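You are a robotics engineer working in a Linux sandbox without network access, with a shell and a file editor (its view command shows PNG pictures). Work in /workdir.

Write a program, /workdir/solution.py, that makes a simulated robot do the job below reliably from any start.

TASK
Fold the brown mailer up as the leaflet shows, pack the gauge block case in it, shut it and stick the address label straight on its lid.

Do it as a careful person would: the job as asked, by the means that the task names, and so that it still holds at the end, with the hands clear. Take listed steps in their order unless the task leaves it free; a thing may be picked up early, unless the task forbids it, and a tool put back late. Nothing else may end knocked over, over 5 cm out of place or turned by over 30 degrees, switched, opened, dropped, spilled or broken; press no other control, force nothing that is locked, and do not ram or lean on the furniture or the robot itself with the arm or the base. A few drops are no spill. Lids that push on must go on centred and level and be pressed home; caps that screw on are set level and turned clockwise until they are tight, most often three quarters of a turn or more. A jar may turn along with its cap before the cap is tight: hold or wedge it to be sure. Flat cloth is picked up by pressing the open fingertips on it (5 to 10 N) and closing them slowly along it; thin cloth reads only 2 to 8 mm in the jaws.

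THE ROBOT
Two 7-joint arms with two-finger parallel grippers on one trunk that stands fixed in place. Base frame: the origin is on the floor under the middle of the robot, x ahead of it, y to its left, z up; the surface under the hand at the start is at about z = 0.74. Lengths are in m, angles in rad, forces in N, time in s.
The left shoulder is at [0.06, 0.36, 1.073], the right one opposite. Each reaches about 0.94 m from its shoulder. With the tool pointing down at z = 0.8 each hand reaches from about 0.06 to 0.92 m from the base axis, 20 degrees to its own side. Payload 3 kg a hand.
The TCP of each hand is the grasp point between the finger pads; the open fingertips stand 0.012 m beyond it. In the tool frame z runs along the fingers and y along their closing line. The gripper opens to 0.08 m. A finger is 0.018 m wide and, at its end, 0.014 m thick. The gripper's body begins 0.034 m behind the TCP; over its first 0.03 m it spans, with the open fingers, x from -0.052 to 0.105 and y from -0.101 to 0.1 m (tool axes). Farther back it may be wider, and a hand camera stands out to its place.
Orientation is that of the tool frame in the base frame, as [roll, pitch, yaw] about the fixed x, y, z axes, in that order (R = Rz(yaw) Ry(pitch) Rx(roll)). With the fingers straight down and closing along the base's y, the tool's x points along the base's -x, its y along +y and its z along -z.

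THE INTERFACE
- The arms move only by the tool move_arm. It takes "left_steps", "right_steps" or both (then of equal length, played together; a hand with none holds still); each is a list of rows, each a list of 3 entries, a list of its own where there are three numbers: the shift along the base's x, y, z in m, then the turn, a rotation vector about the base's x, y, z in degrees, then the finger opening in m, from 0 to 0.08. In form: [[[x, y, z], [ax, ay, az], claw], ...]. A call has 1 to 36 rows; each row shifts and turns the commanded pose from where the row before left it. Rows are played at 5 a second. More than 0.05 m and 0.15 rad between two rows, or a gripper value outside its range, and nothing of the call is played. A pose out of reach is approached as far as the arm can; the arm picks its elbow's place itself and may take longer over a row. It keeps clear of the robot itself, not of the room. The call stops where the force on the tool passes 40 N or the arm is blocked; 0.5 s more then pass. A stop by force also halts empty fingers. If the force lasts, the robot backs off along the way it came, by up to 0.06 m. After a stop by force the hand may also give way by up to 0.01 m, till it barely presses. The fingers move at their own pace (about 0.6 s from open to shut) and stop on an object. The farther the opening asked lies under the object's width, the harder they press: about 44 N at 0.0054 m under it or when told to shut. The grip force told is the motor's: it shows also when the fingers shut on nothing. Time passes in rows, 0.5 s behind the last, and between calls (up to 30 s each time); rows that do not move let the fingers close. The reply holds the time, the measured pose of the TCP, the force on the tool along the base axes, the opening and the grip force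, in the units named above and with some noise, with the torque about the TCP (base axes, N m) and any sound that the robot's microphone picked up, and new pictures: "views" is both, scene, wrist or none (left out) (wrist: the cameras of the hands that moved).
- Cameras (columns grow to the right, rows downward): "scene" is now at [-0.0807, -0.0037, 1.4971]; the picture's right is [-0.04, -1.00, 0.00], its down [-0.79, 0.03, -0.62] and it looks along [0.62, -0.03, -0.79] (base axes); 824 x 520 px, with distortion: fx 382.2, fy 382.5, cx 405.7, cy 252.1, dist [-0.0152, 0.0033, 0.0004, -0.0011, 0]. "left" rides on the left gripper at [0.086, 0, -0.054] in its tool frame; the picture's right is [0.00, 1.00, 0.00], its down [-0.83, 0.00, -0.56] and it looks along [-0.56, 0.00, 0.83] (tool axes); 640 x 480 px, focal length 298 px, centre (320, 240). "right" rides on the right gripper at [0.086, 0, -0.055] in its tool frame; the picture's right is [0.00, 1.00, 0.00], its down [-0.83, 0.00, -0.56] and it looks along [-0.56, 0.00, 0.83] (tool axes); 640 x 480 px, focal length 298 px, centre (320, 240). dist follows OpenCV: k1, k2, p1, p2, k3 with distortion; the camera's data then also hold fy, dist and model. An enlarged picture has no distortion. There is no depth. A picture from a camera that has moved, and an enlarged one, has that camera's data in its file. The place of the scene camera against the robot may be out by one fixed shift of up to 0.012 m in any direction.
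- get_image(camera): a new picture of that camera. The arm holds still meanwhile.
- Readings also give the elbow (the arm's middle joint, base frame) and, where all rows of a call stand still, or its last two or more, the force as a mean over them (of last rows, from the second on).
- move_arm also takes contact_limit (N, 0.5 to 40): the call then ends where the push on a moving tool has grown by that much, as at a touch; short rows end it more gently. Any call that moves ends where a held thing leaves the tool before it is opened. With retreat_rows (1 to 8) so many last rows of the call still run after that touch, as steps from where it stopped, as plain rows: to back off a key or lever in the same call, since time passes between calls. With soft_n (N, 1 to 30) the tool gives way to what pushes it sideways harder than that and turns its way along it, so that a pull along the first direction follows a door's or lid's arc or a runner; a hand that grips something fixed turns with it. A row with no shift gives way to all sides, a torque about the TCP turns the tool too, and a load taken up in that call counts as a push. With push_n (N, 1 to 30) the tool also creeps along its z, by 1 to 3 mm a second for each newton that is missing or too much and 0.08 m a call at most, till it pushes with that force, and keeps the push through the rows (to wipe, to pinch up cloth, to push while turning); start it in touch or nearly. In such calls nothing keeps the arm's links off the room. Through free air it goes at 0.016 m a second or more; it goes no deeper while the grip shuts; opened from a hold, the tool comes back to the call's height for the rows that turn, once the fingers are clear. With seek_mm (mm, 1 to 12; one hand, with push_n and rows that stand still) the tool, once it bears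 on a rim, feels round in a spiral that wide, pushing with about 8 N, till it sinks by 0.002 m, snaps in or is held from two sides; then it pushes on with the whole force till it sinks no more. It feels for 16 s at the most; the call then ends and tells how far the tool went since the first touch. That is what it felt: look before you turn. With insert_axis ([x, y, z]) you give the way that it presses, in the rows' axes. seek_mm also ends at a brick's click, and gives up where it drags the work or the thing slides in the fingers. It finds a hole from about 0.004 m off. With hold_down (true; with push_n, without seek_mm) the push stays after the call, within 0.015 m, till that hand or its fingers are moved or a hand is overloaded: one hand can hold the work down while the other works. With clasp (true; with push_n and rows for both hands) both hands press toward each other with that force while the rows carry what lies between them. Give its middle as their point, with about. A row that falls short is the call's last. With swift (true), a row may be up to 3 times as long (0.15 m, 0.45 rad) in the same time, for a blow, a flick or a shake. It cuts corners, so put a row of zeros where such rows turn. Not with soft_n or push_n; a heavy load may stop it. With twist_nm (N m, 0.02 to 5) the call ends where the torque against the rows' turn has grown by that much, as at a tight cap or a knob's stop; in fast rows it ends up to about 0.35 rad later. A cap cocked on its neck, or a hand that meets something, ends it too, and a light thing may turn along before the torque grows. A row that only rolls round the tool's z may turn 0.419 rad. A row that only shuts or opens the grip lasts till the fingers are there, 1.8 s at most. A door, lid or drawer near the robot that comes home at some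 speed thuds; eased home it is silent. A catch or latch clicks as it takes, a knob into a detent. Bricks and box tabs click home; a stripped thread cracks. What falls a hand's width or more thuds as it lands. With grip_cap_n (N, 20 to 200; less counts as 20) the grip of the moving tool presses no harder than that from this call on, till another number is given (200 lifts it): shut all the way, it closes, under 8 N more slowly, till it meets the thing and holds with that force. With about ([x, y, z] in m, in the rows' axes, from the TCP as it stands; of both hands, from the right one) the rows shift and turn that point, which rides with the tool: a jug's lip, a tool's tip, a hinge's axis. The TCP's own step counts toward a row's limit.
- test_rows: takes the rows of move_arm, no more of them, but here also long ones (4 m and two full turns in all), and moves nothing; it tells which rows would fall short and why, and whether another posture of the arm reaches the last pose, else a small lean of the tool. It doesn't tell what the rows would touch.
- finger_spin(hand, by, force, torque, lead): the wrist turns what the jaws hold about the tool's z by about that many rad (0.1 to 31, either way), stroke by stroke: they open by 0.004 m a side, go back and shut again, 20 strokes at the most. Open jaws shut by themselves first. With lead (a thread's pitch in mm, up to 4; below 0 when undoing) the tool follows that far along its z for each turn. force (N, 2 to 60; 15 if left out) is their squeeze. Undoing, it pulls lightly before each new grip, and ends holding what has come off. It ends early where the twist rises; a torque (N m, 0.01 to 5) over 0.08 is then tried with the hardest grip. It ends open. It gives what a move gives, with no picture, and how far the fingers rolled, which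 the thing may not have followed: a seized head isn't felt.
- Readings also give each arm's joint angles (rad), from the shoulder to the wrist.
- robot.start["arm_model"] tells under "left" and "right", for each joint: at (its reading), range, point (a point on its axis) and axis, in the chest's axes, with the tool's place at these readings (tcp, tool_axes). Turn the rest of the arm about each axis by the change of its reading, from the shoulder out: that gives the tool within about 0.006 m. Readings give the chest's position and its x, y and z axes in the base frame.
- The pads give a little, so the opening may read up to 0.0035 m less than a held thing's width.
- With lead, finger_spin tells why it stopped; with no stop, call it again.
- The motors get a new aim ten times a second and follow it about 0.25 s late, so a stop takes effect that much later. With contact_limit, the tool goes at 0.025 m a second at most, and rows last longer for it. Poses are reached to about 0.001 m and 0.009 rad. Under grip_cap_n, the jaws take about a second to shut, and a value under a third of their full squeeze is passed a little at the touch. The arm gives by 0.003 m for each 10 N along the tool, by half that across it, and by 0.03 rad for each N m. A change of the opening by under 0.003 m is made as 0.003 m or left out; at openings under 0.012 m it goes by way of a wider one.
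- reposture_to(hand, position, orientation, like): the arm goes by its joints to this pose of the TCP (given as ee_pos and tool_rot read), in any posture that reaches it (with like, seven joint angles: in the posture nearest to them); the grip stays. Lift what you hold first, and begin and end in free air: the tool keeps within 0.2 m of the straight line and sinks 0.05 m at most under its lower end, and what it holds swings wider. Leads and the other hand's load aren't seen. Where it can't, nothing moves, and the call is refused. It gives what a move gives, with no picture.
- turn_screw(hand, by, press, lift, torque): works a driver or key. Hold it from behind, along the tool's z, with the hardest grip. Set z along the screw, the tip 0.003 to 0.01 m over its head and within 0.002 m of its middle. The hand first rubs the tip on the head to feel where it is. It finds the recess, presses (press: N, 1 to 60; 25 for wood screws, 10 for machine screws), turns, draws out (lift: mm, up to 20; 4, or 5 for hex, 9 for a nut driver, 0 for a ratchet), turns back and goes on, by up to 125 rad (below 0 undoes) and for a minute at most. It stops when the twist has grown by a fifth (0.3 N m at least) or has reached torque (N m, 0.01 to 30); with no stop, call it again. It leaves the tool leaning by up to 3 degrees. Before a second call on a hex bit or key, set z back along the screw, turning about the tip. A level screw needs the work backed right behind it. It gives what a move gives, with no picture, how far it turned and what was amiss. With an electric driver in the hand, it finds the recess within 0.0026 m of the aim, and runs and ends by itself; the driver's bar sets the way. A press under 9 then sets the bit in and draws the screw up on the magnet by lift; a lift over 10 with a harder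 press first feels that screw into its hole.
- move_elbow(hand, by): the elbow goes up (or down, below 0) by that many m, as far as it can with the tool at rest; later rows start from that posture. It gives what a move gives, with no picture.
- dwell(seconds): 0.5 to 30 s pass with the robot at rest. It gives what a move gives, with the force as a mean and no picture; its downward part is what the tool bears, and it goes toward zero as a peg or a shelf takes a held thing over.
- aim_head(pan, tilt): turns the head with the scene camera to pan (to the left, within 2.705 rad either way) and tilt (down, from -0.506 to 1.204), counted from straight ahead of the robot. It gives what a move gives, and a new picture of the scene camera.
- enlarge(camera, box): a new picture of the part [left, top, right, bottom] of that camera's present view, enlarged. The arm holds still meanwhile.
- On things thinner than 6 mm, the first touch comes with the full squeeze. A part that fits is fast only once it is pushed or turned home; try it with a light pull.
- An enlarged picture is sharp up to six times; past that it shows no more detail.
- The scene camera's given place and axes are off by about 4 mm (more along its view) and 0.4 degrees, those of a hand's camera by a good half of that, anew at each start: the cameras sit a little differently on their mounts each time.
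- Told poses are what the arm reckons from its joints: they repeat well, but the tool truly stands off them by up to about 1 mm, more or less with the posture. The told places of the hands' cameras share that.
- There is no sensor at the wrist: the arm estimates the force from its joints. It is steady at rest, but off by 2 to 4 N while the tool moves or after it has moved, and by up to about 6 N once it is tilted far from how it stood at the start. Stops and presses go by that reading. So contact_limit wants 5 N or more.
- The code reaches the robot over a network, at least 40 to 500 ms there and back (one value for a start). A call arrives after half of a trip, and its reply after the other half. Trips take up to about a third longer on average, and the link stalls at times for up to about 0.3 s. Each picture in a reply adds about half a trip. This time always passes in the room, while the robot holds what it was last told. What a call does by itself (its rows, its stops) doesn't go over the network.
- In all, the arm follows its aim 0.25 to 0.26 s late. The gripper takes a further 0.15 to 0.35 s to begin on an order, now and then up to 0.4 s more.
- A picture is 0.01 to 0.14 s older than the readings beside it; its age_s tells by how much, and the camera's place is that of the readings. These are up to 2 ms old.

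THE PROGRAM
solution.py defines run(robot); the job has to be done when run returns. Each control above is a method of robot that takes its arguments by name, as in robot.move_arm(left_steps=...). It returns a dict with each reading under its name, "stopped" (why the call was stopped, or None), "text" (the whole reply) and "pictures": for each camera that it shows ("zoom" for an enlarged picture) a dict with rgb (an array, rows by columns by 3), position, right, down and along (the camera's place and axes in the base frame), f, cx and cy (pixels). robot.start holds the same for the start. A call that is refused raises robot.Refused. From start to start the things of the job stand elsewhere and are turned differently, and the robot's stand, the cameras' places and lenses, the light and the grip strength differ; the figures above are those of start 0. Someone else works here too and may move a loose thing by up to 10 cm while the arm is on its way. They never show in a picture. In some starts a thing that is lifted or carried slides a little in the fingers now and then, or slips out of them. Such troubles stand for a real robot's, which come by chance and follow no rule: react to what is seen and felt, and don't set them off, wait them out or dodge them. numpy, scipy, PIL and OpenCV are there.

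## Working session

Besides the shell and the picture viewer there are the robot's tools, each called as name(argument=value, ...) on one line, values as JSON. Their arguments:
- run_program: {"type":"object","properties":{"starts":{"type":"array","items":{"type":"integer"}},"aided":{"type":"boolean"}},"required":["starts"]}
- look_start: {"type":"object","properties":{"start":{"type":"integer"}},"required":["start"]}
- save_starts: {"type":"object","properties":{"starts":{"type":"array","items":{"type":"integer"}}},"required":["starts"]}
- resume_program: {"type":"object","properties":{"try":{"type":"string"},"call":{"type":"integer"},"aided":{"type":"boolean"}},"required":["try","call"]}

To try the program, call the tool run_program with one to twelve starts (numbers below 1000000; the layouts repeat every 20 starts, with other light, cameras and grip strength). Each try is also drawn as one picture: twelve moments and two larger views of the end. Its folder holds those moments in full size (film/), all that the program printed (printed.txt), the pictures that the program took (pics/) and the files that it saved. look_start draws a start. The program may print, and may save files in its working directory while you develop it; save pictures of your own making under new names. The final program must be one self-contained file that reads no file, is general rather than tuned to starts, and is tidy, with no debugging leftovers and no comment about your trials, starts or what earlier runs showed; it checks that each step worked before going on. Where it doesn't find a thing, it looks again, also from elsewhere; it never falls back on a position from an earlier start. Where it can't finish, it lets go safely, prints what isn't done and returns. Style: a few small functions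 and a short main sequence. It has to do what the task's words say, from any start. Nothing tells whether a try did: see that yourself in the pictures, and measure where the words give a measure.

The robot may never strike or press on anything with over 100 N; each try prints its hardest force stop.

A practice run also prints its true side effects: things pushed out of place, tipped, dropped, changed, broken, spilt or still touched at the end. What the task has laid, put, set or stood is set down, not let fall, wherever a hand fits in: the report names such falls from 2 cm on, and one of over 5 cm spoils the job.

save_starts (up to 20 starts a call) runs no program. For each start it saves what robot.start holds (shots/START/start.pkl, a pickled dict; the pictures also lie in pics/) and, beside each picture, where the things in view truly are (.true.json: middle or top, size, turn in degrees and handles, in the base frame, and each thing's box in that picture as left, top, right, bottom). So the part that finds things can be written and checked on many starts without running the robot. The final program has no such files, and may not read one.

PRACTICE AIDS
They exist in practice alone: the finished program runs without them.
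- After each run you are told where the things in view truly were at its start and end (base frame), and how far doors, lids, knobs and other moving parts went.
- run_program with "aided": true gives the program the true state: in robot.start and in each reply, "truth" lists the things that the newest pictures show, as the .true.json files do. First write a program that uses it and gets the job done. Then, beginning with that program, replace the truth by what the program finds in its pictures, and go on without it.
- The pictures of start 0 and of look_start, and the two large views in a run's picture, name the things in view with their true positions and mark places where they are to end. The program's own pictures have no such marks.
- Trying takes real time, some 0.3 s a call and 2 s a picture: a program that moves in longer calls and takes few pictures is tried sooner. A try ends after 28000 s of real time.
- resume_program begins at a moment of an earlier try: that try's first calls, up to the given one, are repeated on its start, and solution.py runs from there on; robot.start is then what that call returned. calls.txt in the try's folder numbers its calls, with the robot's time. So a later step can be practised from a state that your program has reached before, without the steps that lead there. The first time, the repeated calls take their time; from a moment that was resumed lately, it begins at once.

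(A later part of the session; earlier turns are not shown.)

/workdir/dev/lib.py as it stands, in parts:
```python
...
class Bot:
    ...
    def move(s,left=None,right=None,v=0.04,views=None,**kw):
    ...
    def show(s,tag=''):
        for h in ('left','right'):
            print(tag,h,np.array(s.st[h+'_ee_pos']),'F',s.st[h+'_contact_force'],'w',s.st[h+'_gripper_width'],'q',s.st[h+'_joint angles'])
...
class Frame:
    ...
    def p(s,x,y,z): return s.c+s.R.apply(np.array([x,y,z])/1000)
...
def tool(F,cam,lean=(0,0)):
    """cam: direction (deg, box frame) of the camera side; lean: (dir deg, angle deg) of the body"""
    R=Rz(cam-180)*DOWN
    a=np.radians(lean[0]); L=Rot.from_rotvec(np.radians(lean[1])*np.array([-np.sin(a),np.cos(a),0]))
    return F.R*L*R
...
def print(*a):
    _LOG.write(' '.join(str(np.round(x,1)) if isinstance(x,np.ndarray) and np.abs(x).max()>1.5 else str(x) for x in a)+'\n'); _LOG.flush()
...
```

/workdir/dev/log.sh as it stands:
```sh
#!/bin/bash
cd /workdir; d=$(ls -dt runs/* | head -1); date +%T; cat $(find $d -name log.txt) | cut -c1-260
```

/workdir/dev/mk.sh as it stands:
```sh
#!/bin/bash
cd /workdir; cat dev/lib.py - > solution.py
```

```bash
cd /workdir; dev/mk.sh <<'E'
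def probe(b,F,tag,L,Rt,goal):
    b.move(left=L,right=Rt)
    rows,_,_=b.rows('right',[(goal,None,None)],0.005)
    r=b.r.test_rows(right_steps=rows[:36])
    print(tag,len(rows),r['text'][:500])
    return r
def run(robot):
    b=Bot(robot); F=Frame([0.48,-0.04],-90); Z=100
    r=probe(b,F,'side by side vertical',(F.p(-80,0,Z),tool(F,180),0.0),(F.p(150,0,Z),tool(F,0),0.0),F.p(-30,0,Z)); print(r.keys(),{k:v for k,v in r.items() if k not in('truth','text')})
    probe(b,F,'lean 25',(F.p(-80,0,Z),tool(F,180,(180,25))),(F.p(100,0,Z),tool(F,0,(0,25))),F.p(-80,0,Z))
    probe(b,F,'lean 25 + y along X',(F.p(-80,0,Z),tool(F,180,(180,25))),(F.p(180,0,Z),tool(F,-90)),F.p(0,0,Z))
    probe(b,F,'both y along X',(F.p(-100,0,Z),tool(F,-90)),(F.p(230,0,Z),tool(F,-90)),F.p(50,0,Z))
    b.move(right=(F.p(300,-100,Z),))
    b.move(left=(F.p(0,0,Z),tool(F,90,(90,28))))
    probe(b,F,'front/back',(None,),(F.p(30,-200,Z),tool(F,-90)),F.p(30,-20,Z))
    probe(b,F,'front/back lean',(None,),(F.p(30,-170,Z),tool(F,-90,(-90,25))),F.p(30,10,Z))
    b.show()
    robot.aim_head(pan=2.5,tilt=-0.4)
E
```

```text
(no output)
```

run_program(starts=[0])

```text
start 0: the program ran to its end; ended at 34 s after 15 calls; force stops 0; side effects: none; picture: runs/013_start0/film.png
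truly, at the start (base frame, m): brown mailer middle [0.465, -0.039, 0.741], turned -104.0 degrees; gauge block case middle [0.558, -0.265, 0.752], turned -106.0 degrees; brown mailer inside top [0.469, -0.04, 0.743], turned -104.0 degrees; address label middle [0.559, 0.198, 0.815], turned -59.0 degrees; label feeder middle [0.596, 0.221, 0.777], turned -59.0 degrees; brown mailer left inner wall middle [0.506, 0.124, 0.741], turned to 0.0 degrees (shut 90.0, open 0.0); brown mailer right wall top middle [0.43, -0.176, 0.741], turned to 0.0 degrees (shut 90.0, open 0.0); brown mailer right inner wall middle [0.424, -0.202, 0.741], turned to 0.0 degrees (shut 90.0, open 0.0); brown mailer right back ear middle [0.512, -0.162, 0.741], turned to 0.0 degrees (shut 90.0, open 0.0); brown mailer left wall top middle [0.499, 0.097, 0.741], turned to 0.0 degrees (shut 90.0, open 0.0); brown mailer right outer wall middle [0.437, -0.149, 0.741], turned to -0.0 degrees (shut 90.0, open 0.0); brown mailer left outer wall middle [0.492, 0.07, 0.741], turned to -0.0 degrees (shut 90.0, open 0.0); small round plug gauge middle [0.48, -0.407, 0.786], turned -90.0 degrees; brown mailer right lid wing middle [0.591, -0.169, 0.741], turned to 0.0 degrees (shut 90.0, open 0.0); brown mailer left back ear middle [0.564, 0.046, 0.741], turned to 0.0 degrees (shut 90.0, open 0.0); brown mailer right front ear middle [0.365, -0.125, 0.741], turned to -0.0 degrees (shut 90.0, open 0.0)
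truly, at the end (base frame, m): brown mailer middle [0.465, -0.039, 0.741], turned -104.0 degrees; gauge block case middle [0.558, -0.265, 0.752], turned -106.0 degrees; brown mailer inside top [0.469, -0.04, 0.743], turned -104.0 degrees; address label middle [0.559, 0.198, 0.815], turned -59.0 degrees; brown mailer back wall middle [0.54, -0.058, 0.741], turned to -0.0 degrees (shut 90.0, open 0.0); brown mailer right front ear middle [0.365, -0.125, 0.741], turned to -0.0 degrees (shut 90.0, open 0.0); brown mailer front wall middle [0.39, -0.021, 0.741], turned to 0.0 degrees (shut 90.0, open 0.0); brown mailer left outer wall middle [0.492, 0.07, 0.741], turned to -0.0 degrees (shut 90.0, open 0.0); brown mailer right outer wall middle [0.437, -0.149, 0.741], turned to -0.0 degrees (shut 90.0, open 0.0); brown mailer left back ear middle [0.564, 0.046, 0.741], turned to 0.0 degrees (shut 90.0, open 0.0); brown mailer right back ear middle [0.512, -0.162, 0.741], turned to 0.0 degrees (shut 90.0, open 0.0); brown mailer left front ear middle [0.418, 0.083, 0.741], turned to -0.0 degrees (shut 90.0, open 0.0); brown mailer left wall top middle [0.499, 0.097, 0.741], turned to 0.0 degrees (shut 90.0, open 0.0); brown mailer lid middle [0.613, -0.077, 0.741], turned to -0.0 degrees (shut 90.0, open 0.0); brown mailer right wall top middle [0.43, -0.176, 0.741], turned to 0.0 degrees (shut 90.0, open 0.0); brown mailer left inner wall middle [0.506, 0.124, 0.741], turned to 0.0 degrees (shut 90.0, open 0.0)
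truly, parts that move: brown mailer left inner wall turns from 90 (shut) to 0 (open) degrees: 0 at the start, 0 to 0 on the way, 0 at the end; brown mailer right wall top turns from 90 (shut) to 0 (open) degrees: 0 at the start, 0 to 0 on the way, 0 at the end; brown mailer right inner wall turns from 90 (shut) to 0 (open) degrees: 0 at the start, 0 to 0 on the way, 0 at the end; brown mailer right back ear turns from 90 (shut) to 0 (open) degrees: 0 at the start, 0 to 0 on the way, 0 at the end; brown mailer left wall top turns from 90 (shut) to 0 (open) degrees: 0 at the start, 0 to 0 on the way, 0 at the end; brown mailer right outer wall turns from 90 (shut) to 0 (open) degrees: -0 at the start, -0 to -0 on the way, -0 at the end; brown mailer left outer wall turns from 90 (shut) to 0 (open) degrees: -0 at the start, -0 to -0 on the way, -0 at the end; brown mailer right lid wing turns from 90 (shut) to 0 (open) degrees: 0 at the start, 0 to 0 on the way, 0 at the end
```

```bash
cd /workdir; sed -i 's/cut -c1-260/cut -c1-${1:-260}/' dev/log.sh; dev/log.sh 900
```

```text
13:00:47
side by side vertical 36 right hand would fall short: row 29, 30, 31, 32, 33, 34, 35, 36 (row 29: the arm would meet the other arm; short by 0.005 m and 0.0 rad; no clear posture reaches the last pose from here; it does with the tool turned by [0.367, 0.367, 0.0] rad about the base axes)
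dict_keys(['stopped', 'text', 'right hand would fall short', 'pictures']) {'stopped': None, 'right hand would fall short': 'row 29, 30, 31, 32, 33, 34, 35, 36 (row 29: the arm would meet the other arm; short by 0.005 m and 0.0 rad; no clear posture reaches the last pose from here; it does with the tool turned by [0.367, 0.367, 0.0] rad about the base axes)', 'pictures': {}}
lean 25 36 every row is in reach
lean 25 + y along X 36 every row is in reach
both y along X 36 every row is in reach
front/back 36 right hand would fall short: row 21, 22, 23, 24, 25, 26, 27, 28, 29, 30, 31, 32, 33, 34, 35, 36 (row 21: the arm would meet the other arm; short by 0.005 m and 0.0 rad; no clear posture reaches the last pose from here; it does with the tool turned by [0.367, -0.367, 0.0] rad about the base axes)
front/back lean 36 right hand would fall short: row 35, 36 (row 35: the arm would meet the other arm; short by 0.005 m and 0.0 rad; no clear posture reaches the last pose from here; it does with the tool turned by [0.244, 0.0, 0.105] rad about the base axes)
 left [ 0.4794 -0.0381  0.8398] F [1.1, 0.8, 1.5] w 0.0 q [0.108, 0.737, 0.642, 1.782, -0.117, 1.131, -2.377]
 right [ 0.3097 -0.0702  0.8404] F [0.5, 0.6, -1.1] w 0.0 q [2.417, 0.405, -1.319, 2.911, 0.019, -0.061, 1.138]
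```

```bash
cd /workdir; ls; ls dev; cat dev/lib.py; cat dev/mk.sh dev/log.sh; cat dev/mont.py; cat dev/rect.py
```

```text
dev
pics
runs
shots
solution.py
start0
blank.png
blank_raw.png
hand.py
lib.py
list.py
list2.py
log.sh
m.png
m0.png
m1.png
mk.sh
mont.py
rect.py
tmp.py
import numpy as np, json, pickle, cv2, time
from scipy.spatial.transform import Rotation as Rot
np.set_printoptions(precision=4,suppress=True,linewidth=200)
def Rz(d): return Rot.from_euler('z',d,degrees=True)
def Ry(d): return Rot.from_euler('y',d,degrees=True)
def Rx(d): return Rot.from_euler('x',d,degrees=True)
DOWN=Rot.from_euler('xyz',[np.pi,0,np.pi])
def axes(z,y):
    z=np.array(z,float);z/=np.linalg.norm(z);y=np.array(y,float);y-=z*(y@z);y/=np.linalg.norm(y)
    return Rot.from_matrix(np.c_[np.cross(y,z),y,z])
class Bot:
    def __init__(s,robot):
        s.r=robot; s.st=robot.start; s.T={}; s.cmd={}; s.w={}
        for h in ('left','right'):
            s.sync(h); s.w[h]=s.st[h+'_gripper_width']
            if s.w[h]<0.003: s.w[h]=0.0
            s.w[h]=min(s.w[h],0.08)
        s.note(s.st)
    def pose(s,h): return np.array(s.st[h+'_ee_pos']),Rot.from_euler('xyz',s.st[h+'_tool_rot'])
    def sync(s,h): s.cmd[h]=s.pose(h)
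    def note(s,st):
        if 'left_ee_pos' in st: s.st=st
        for t in st.get('truth') or []: s.T[t['name']]=t
        return st
    def rows(s,h,way,v,wr=0.12):
        p0,R0=s.cmd[h]; w=s.w[h]; out=[]
        for p,R,wn in way:
            p=p0 if p is None else np.array(p,float); R=R0 if R is None else R; w=w if wn is None else wn
            d=p-p0; rv=(R*R0.inv()).as_rotvec()
            n=int(max(1,np.ceil(np.linalg.norm(d)/v-1e-6),np.ceil(np.linalg.norm(rv)/wr-1e-6)))
            out+=[[list(map(float,d/n)),list(map(float,np.degrees(rv/n))),float(w)]]*n
            p0,R0=p,R
        return out,(p0,R0),w
    def move(s,left=None,right=None,v=0.04,views=None,**kw):
        rows={};end={}
        for h,way in (('left',left),('right',right)):
            if way is None: continue
            if isinstance(way,tuple): way=[way]
            way=[tuple(x)+(None,)*(3-len(x)) for x in way]
            rows[h],end[h],s.w[h]=s.rows(h,way,v)
        n=max(map(len,rows.values()))
        for h in rows: rows[h]=rows[h]+[[[0,0,0],[0,0,0],float(s.w[h])]]*(n-len(rows[h]))
        for i in range(0,n,36):
            a={h+'_steps':r[i:i+36] for h,r in rows.items()}
            if views and i+36>=n: a['views']=views
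            st=s.note(s.r.move_arm(**a,**kw))
            if st['stopped']:
                print('STOPPED',st['stopped'][:70])
                for h in rows: s.sync(h)
                return st
        for h in rows:
            s.cmd[h]=end[h]
            if 'push_n' in kw or 'soft_n' in kw: s.sync(h)
            p,R=s.pose(h); e=p-end[h][0]; a=np.degrees((R*end[h][1].inv()).magnitude())
            if np.linalg.norm(e)>0.009 or a>2: print('OFF',h,e,a)
        return st
    def show(s,tag=''):
        for h in ('left','right'):
            print(tag,h,np.array(s.st[h+'_ee_pos']),'F',s.st[h+'_contact_force'],'w',s.st[h+'_gripper_width'],'q',s.st[h+'_joint angles'])
    def px(s,P,cam):
        d=np.array(P)-cam['position']; z=d@cam['along']
        return np.array([cam['cx']+cam['f']*(d@cam['right'])/z,cam['cy']+cam['f']*(d@cam['down'])/z])
    def zoom(s,P,r,camera='scene'):
        if camera=='scene':
            cam=getattr(s,'scene',None) or s.r.start['pictures'].get('scene')
            if cam is None: cam=s.note(s.r.get_image(camera='scene'))['pictures']['scene']
            s.scene=cam
        else:
            p,R=s.pose(camera)
            cam=dict(position=p+R.apply([0.086,0,-0.0545]),right=R.apply([0,1,0]),down=R.apply([-.8274,0,-.5616]),along=R.apply([-.5616,0,.8274]),f=298.2,cx=320,cy=240)
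        W,H=(824,520) if camera=='scene' else (640,480)
        u=s.px(P,cam); k=min(cam['f']*r/np.linalg.norm(np.array(P)-cam['position']),H/2-1); kw=k*W/H
        u=np.clip(u,[kw,k],[W-kw,H-k])
        return s.note(s.r.enlarge(camera=camera,box=[int(u[0]-kw),int(u[1]-k),int(u[0]+kw),int(u[1]+k)]))
    def angles(s,tag=''):
        print(tag,{t['name'][13:]:t['now'] for t in s.st.get('truth',[]) if 'now' in t},[(t['centre'],t['yaw'],t['tilt']) for t in s.st.get('truth',[]) if t['name']=='brown mailer'])
class Frame:
    def __init__(s,c,yaw): s.c=np.array([c[0],c[1],0.74]); s.R=Rz(yaw); s.yaw=yaw
    def p(s,x,y,z): return s.c+s.R.apply(np.array([x,y,z])/1000)
    def inv(s,P): return s.R.inv().apply(np.array(P)-s.c)*1000
    def d(s,x,y,z): return s.R.apply([x,y,z])
def boxframe(b):
    t=b.T['brown mailer']; return Frame(t['centre'],t['yaw'])
def tool(F,cam,lean=(0,0)):
    """cam: direction (deg, box frame) of the camera side; lean: (dir deg, angle deg) of the body"""
    R=Rz(cam-180)*DOWN
    a=np.radians(lean[0]); L=Rot.from_rotvec(np.radians(lean[1])*np.array([-np.sin(a),np.cos(a),0]))
    return F.R*L*R
_LOG=open('log.txt','w')
def print(*a):
    _LOG.write(' '.join(str(np.round(x,1)) if isinstance(x,np.ndarray) and np.abs(x).max()>1.5 else str(x) for x in a)+'\n'); _LOG.flush()
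def short(n): return ''.join(w[0] for w in n[13:].split()).upper()
def _angles(s,tag=''):
    print(tag,' '.join(f"{short(t['name'])}={t['now']:.0f}" for t in sorted(s.st.get('truth',[]),key=lambda t:t['name']) if 'now' in t),*[(t['centre'],t['yaw'],t['tilt']) for t in s.st.get('truth',[]) if t['name']=='brown mailer'])
Bot.angles=_angles
def rep(b,F,tag=''):
    st=b.st
    print(tag,*[x for h in ('left','right') for x in (h[0].upper(),F.inv(st[h+'_ee_pos']),'f',np.round(F.R.inv().apply(st[h+'_contact_force']),1))])
def split(h,R):
    z=R.apply([0,0,1]); ax=np.cross([0,0,-1],z); n=np.linalg.norm(ax)
    lean=ax/max(n,1e-9)*np.arctan2(n,-z[2])
    x=(Rot.from_rotvec(lean).inv()*R).apply([1,0,0]); a=np.degrees(np.arctan2(x[1],x[0]))
    lo=-60 if h=='left' else 60
    return np.r_[lean,np.radians((a-lo)%360+lo)]
def join(u): return Rot.from_rotvec(u[:3])*Rot.from_euler('z',u[3]-np.pi)*DOWN
def _rows(s,h,way,v,wr=0.12):
    p0,R0=s.cmd[h]; w=s.w[h]; out=[]
    for p,R,wn in way:
        p=p0 if p is None else np.array(p,float); R=R0 if R is None else R; w=w if wn is None else wn
        d=p-p0; u0,u1=split(h,R0),split(h,R)
        n=int(max(1,np.ceil(np.linalg.norm(d)/v-1e-6),np.ceil((np.linalg.norm((u1-u0)[:3])+abs(u1[3]-u0[3]))/wr-1e-6)))
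        for k in range(n):
            rv=(join(u0+(u1-u0)*(k+1)/n)*join(u0+(u1-u0)*k/n).inv()).as_rotvec()
            out.append([list(map(float,d/n)),list(map(float,np.degrees(rv))),float(w)])
        p0,R0=p,R
    return out,(p0,R0),w
Bot.rows=_rows
def ang(b,*names):
    d={short(t['name']):t['now'] for t in b.st.get('truth',[]) if 'now' in t}
    return ' '.join(f'{n}={d.get(n)}' for n in names)
#!/bin/bash
cd /workdir; cat dev/lib.py - > solution.py
#!/bin/bash
cd /workdir; d=$(ls -dt runs/* | head -1); date +%T; cat $(find $d -name log.txt) | cut -c1-${1:-260}
import sys,glob,cv2,numpy as np,os
def mont(files,out,cols=None,w=None):
    ims=[cv2.imread(f) for f in files]
    n=len(ims); cols=cols or (1 if n==1 else 2 if n<=4 else 3 if n<=9 else 4)
    w=w or min(824,1800//cols)
    ims=[cv2.resize(i,(w,int(i.shape[0]*w/i.shape[1])),interpolation=cv2.INTER_AREA) for i in ims]
    h=max(i.shape[0] for i in ims)
    W=np.zeros((h*((n+cols-1)//cols),w*cols,3),np.uint8)
    for k,(i,f) in enumerate(zip(ims,files)):
        cv2.putText(i,os.path.basename(f)[:-4],(3,14),0,0.5,(0,0,255),1,cv2.LINE_AA)
        W[k//cols*h:k//cols*h+i.shape[0],k%cols*w:k%cols*w+w]=i
    cv2.imwrite(out,W)
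if __name__=='__main__':
    # mont.py run pattern [from to] [cols] [w]
    run=sys.argv[1]
    d=sorted(glob.glob('/workdir/runs/*'),key=os.path.getmtime)[-1] if run=='last' else glob.glob(f'/workdir/runs/{int(run):03d}_*')[0]
    f=sorted(glob.glob(f'{d}/pics/*{sys.argv[2]}*.png'))
    if len(sys.argv)>4: f=[x for x in f if int(sys.argv[3])<=int(os.path.basename(x).split('_')[0])<=int(sys.argv[4])]
    mont(f,'/workdir/dev/m.png',*map(int,sys.argv[5:])); print(d,len(f))
import cv2,json,numpy as np,glob
def load(f):
    c=json.load(open(f[:-4]+'.json')); c['rgb']=cv2.imread(f)[:,:,::-1].copy(); return c
def proj(c,P):
    d=P-np.array(c['position']); z=d@np.array(c['along'])
    x=d@np.array(c['right'])/z; y=d@np.array(c['down'])/z
    if 'dist' in c:
        k1,k2,p1,p2,k3=c['dist']; r=x*x+y*y; g=1+k1*r+k2*r*r+k3*r**3
        x,y=x*g+2*p1*x*y+p2*(r+2*x*x),y*g+p1*(r+2*y*y)+2*p2*x*y
    return np.stack([c['cx']+c['f']*x,c['cy']+c.get('fy',c['f'])*y],-1)
if __name__=='__main__':
    a=np.radians(-104); ex=np.array([np.cos(a),np.sin(a),0]); ey=np.array([-np.sin(a),np.cos(a),0])
    X,Y=np.meshgrid(np.arange(-0.21,0.21,0.00025),np.arange(0.26,-0.12,-0.00025))
    P=np.array([0.465,-0.039,0.7425])+X[...,None]*ex+Y[...,None]*ey
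    out=np.zeros(X.shape+(3,),np.uint8)
    for f in ['runs/003_start0/pics/001_right.png']+sorted(glob.glob('runs/003_start0/pics/00[2-8]_zoom.png')):
        c=load(f); u=proj(c,P).astype(np.float32)-0.5
        im=cv2.remap(c['rgb'],u[...,0],u[...,1],cv2.INTER_CUBIC); m=(u[...,0]>3)&(u[...,0]<636)&(u[...,1]>3)&(u[...,1]<476)
        out[m]=im[m]
    cv2.imwrite('dev/blank_raw.png',out[:,:,::-1])
    for x in range(-200,210,20):
        cv2.line(out,((x+210)*4,0),((x+210)*4,2000),(0,0,255),1); cv2.putText(out,str(x),((x+210)*4+2,14),0,0.5,(255,0,0),1)
    for y in range(-100,260,20):
        cv2.line(out,(0,(260-y)*4),(2000,(260-y)*4),(0,0,255),1); cv2.putText(out,str(y),(2,(260-y)*4-2),0,0.5,(255,0,0),1)
    cv2.imwrite('dev/blank.png',out[:,:,::-1])
```

View /workdir/start0/pics/000_scene.png

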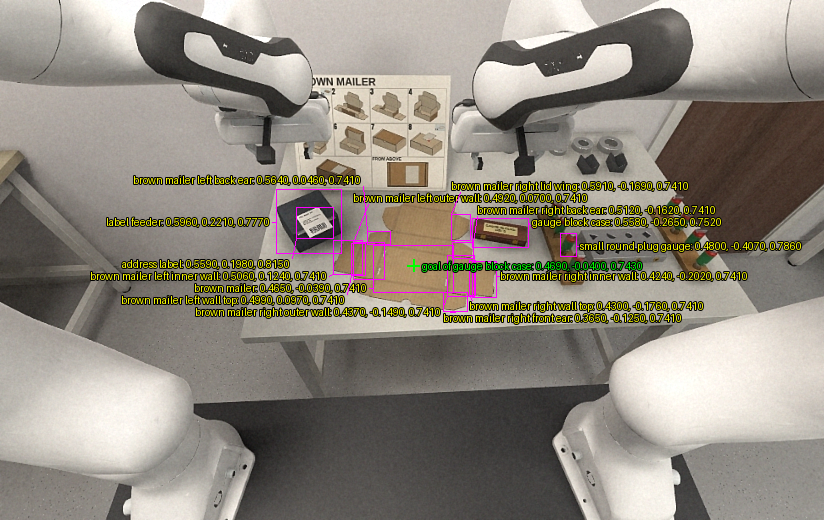

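View /workdir/dev/blank.png

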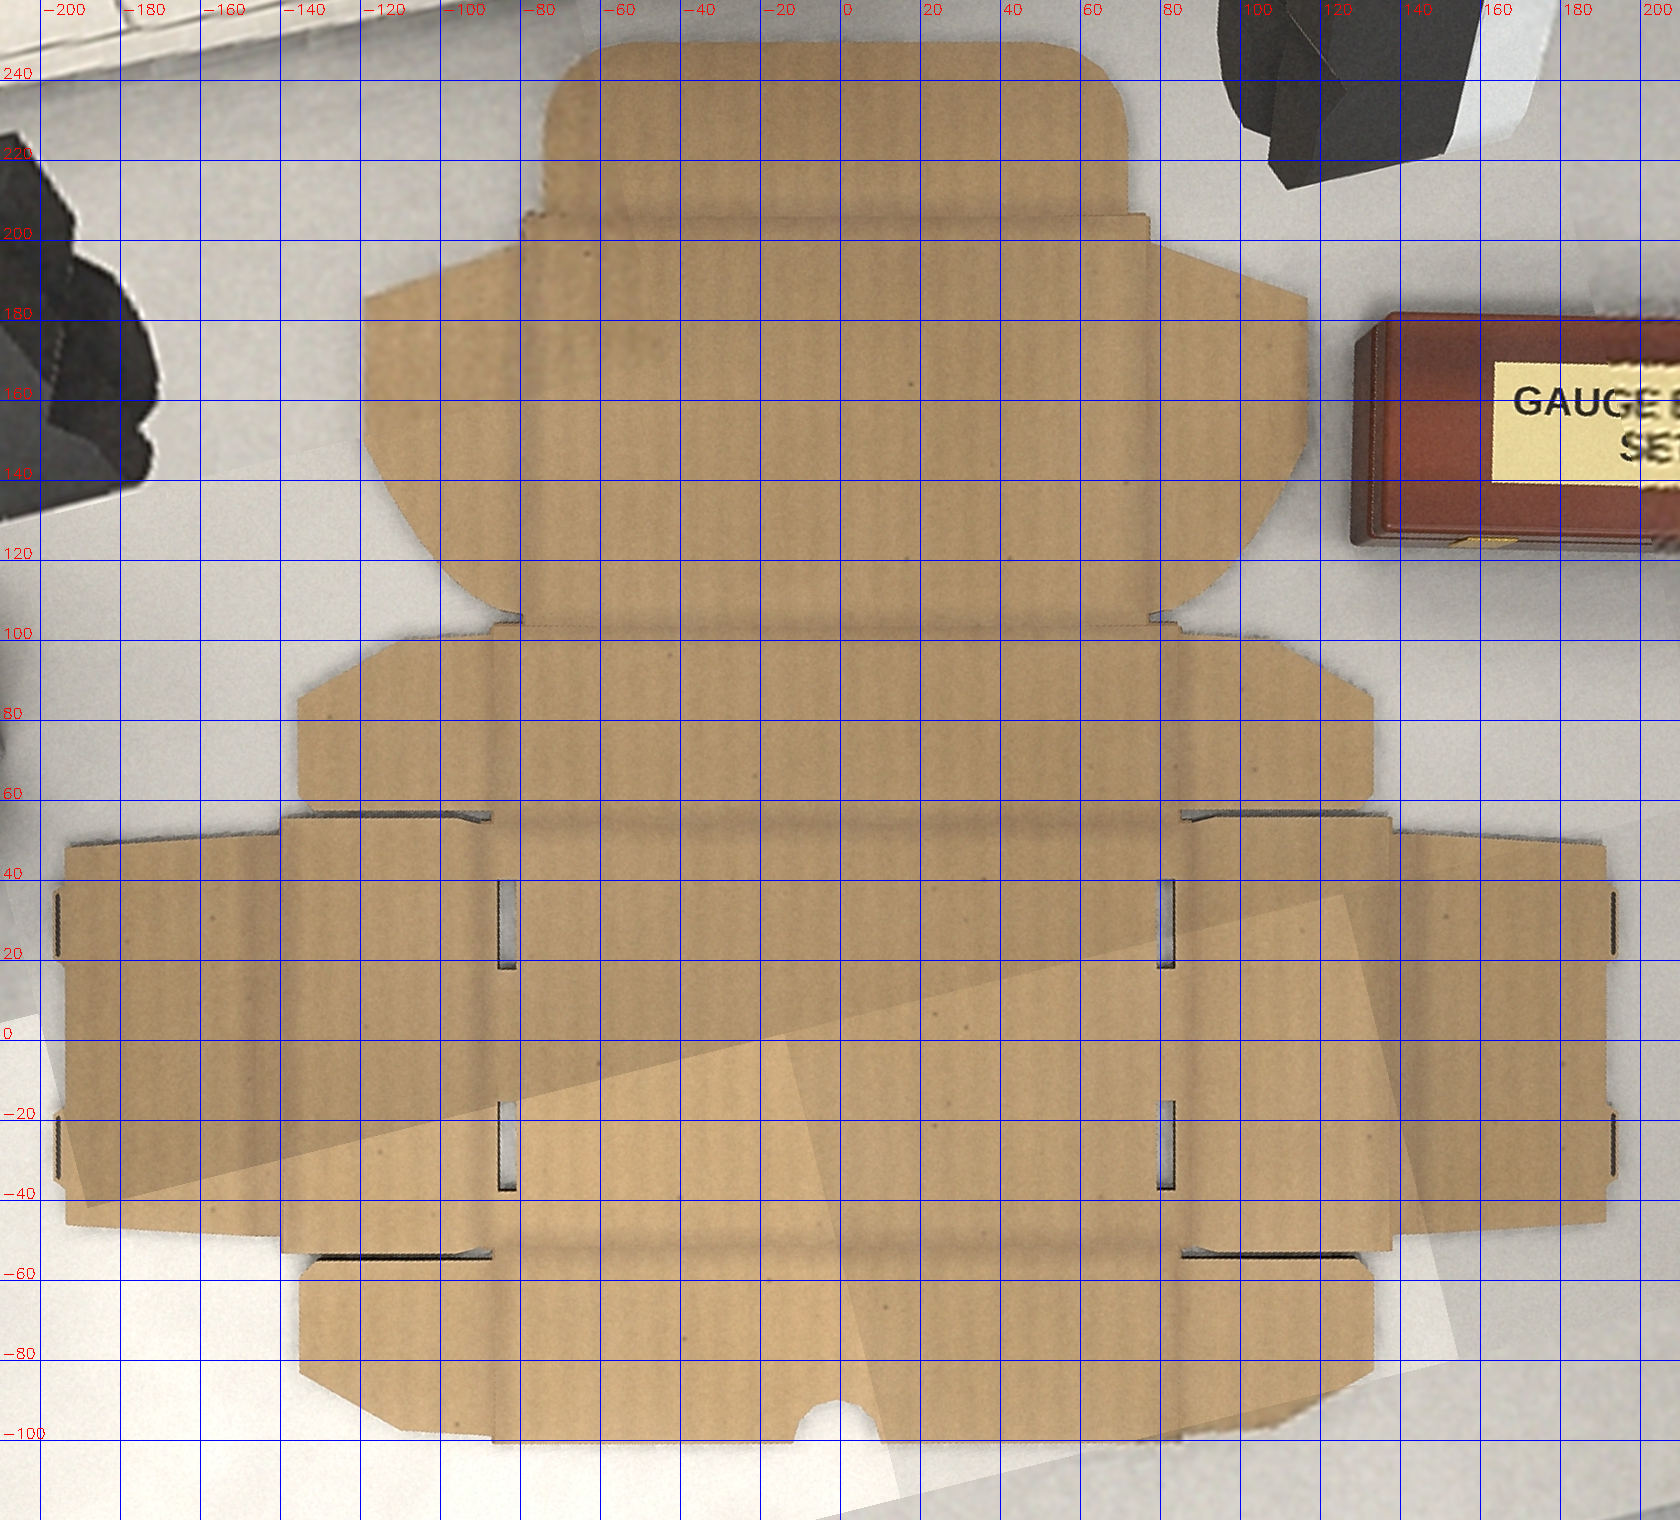

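```bash
cd /workdir; ls runs; ls runs/002*/pics runs/003*/pics; cat dev/hand.py | head -50; cat dev/list2.py; python3 dev/list2.py | cut -c1-250
```

```text
002_start0
003_start0
004_start0
005_start0
006_start0
007_start0
008_start0
009_start0
010_start0
011_start0
012_start0
013_start0
runs/002_start0/pics:
000_left.json
000_left.png
000_right.json
000_right.png
000_scene.json
000_scene.png
002_right.json
002_right.png
002_scene.json
002_scene.png
003_zoom.json
003_zoom.png
004_zoom.json
004_zoom.png
005_zoom.json
005_zoom.png
006_zoom.json
006_zoom.png
007_zoom.json
007_zoom.png
008_zoom.json
008_zoom.png
009_zoom.json
009_zoom.png
010_zoom.json
010_zoom.png
011_zoom.json
011_zoom.png

runs/003_start0/pics:
000_left.json
000_left.png
000_right.json
000_right.png
000_scene.json
000_scene.png
001_left.json
001_left.png
001_right.json
001_right.png
002_zoom.json
002_zoom.png
003_zoom.json
003_zoom.png
004_zoom.json
004_zoom.png
005_zoom.json
005_zoom.png
006_zoom.json
006_zoom.png
008_zoom.json
008_zoom.png
009_zoom.json
009_zoom.png
011_left.json
011_left.png
011_right.json
011_right.png
011_scene.json
011_scene.png
013_zoom.json
013_zoom.png
014_zoom.json
014_zoom.png
017_zoom.json
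017_zoom.png
018_zoom.json
018_zoom.png
020_zoom.json
020_zoom.png
021_zoom.json
021_zoom.png
024_zoom.json
024_zoom.png
025_zoom.json
025_zoom.png
import sys; sys.path.insert(0,'dev')
from rect import *
outs=[]
for f,mode in (('020','x'),('024','y')):
    A,Z=np.meshgrid(np.arange(-0.12,0.12,0.00025),np.arange(0.17,-0.02,-0.00025))
    P=np.array([0.4995,0.2,1.0])+np.stack([A,0*A,Z],-1)
    out=np.zeros(A.shape+(3,),np.uint8)
    for g in (f,'%03d'%(int(f)+1)):
        c=load(f'runs/003_start0/pics/{g}_zoom.png'); u=proj(c,P).astype(np.float32)-0.5
        im=cv2.remap(c['rgb'],u[...,0],u[...,1],cv2.INTER_CUBIC); m=(u[...,0]>3)&(u[...,0]<636)&(u[...,1]>3)&(u[...,1]<476)
        out[m]=im[m]
    for x in range(-120,120,10):
        cv2.line(out,((x+120)*4,0),((x+120)*4,2000),(0,0,255),1); cv2.putText(out,str(x),((x+120)*4+2,14),0,0.4,(255,0,0),1)
    for y in range(-20,170,10):
        cv2.line(out,(0,(170-y)*4),(2000,(170-y)*4),(0,0,255),1); cv2.putText(out,str(y),(2,(170-y)*4-2),0,0.4,(255,0,0),1)
    outs.append(out)
cv2.imwrite('dev/m.png',np.hstack(outs)[:,:,::-1])
import json,glob,pickle,numpy as np,collections
D=collections.defaultdict(list)
for s in range(20):
    T={}
    for c in ['scene','left','right']:
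        for t in json.load(open(f'shots/{s}/pics/000_{c}.true.json'))['things']:
            T[t['name']]=t
    m=T['brown mailer']; a=np.radians(m['yaw']); R=np.array([[np.cos(a),np.sin(a),0],[-np.sin(a),np.cos(a),0],[0,0,1]]); c=np.array(m['centre'])
    for k,t in T.items():
        if 'moves' in t:
            D[k].append(np.concatenate([R@(np.array(t['centre'])-c),R@(np.array(t['pivot'])-c),R@np.array(t['axis']),R@(np.array(t.get('handles',[c])[0])-c)]))
np.set_printoptions(precision=4,suppress=True,linewidth=200)
for k,v in sorted(D.items()): print(k,len(v),np.mean(v,0))
brown mailer back wall 3 [ 0.0006  0.0769  0.      0.0002  0.0525  0.      1.0031 -0.002   0.      0.      0.      0.    ]
brown mailer front wall 4 [-0.0004 -0.077   0.     -0.0005 -0.0528  0.     -1.0033  0.0016  0.      0.      0.      0.    ]
brown mailer left back ear 13 [-0.1075  0.0757  0.     -0.0847  0.0778  0.      0.0012  1.0006  0.     -0.1255  0.0719  0.    ]
brown mailer left front ear 6 [-0.1078 -0.0756  0.     -0.0853 -0.0776  0.      0.0017  1.0003  0.     -0.1258 -0.0717  0.    ]
brown mailer left inner wall 15 [-0.1682  0.0002  0.     -0.1441  0.0001  0.      0.0016  1.0002  0.     -0.1845  0.0002  0.    ]
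brown mailer left lid wing 8 [-0.0942  0.1538  0.     -0.0767  0.1509  0.      0.0017  1.0012  0.     -0.1086  0.1651  0.    ]
brown mailer left outer wall 12 [-0.1131  0.0001  0.     -0.0882 -0.      0.      0.0014  1.0001  0.      0.      0.      0.    ]
brown mailer left wall top 14 [-0.1409  0.      0.     -0.1374  0.0001  0.      0.0022  1.0002  0.      0.      0.      0.    ]
brown mailer lid 4 [0.0003 0.1521 0.     0.     0.1013 0.     1.0031 0.0007 0.     0.     0.     0.    ]
brown mailer right back ear 12 [ 0.1077  0.0752  0.      0.085   0.0773  0.     -0.0022 -1.0004  0.      0.1255  0.0712  0.    ]
brown mailer right front ear 7 [ 0.1075 -0.0758  0.      0.0849 -0.0779  0.      0.0009 -1.0017  0.      0.1253 -0.0719  0.    ]
brown mailer right inner wall 15 [ 0.168  -0.0004  0.      0.144  -0.0004  0.     -0.0014 -1.0011  0.      0.1843 -0.0004  0.    ]
brown mailer right lid wing 10 [ 0.095   0.1531  0.      0.0776  0.1504  0.     -0.0027 -1.0008  0.      0.1097  0.1645  0.    ]
brown mailer right outer wall 12 [ 0.1129 -0.0002  0.      0.0882 -0.0005  0.     -0.0015 -1.0014  0.      0.      0.      0.    ]
brown mailer right wall top 15 [ 0.1407 -0.0001  0.      0.1372 -0.0002  0.     -0.0009 -1.0012  0.      0.      0.      0.    ]
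brown mailer tuck flap 3 [ 0.0008  0.2242  0.      0.0005  0.203   0.      1.0042 -0.001   0.      0.0009  0.2374  0.    ]
```

```bash
cd /workdir; python3 dev/mont.py 2 zoom 3 11 3 600
```

```text
/workdir/runs/002_start0 9
```

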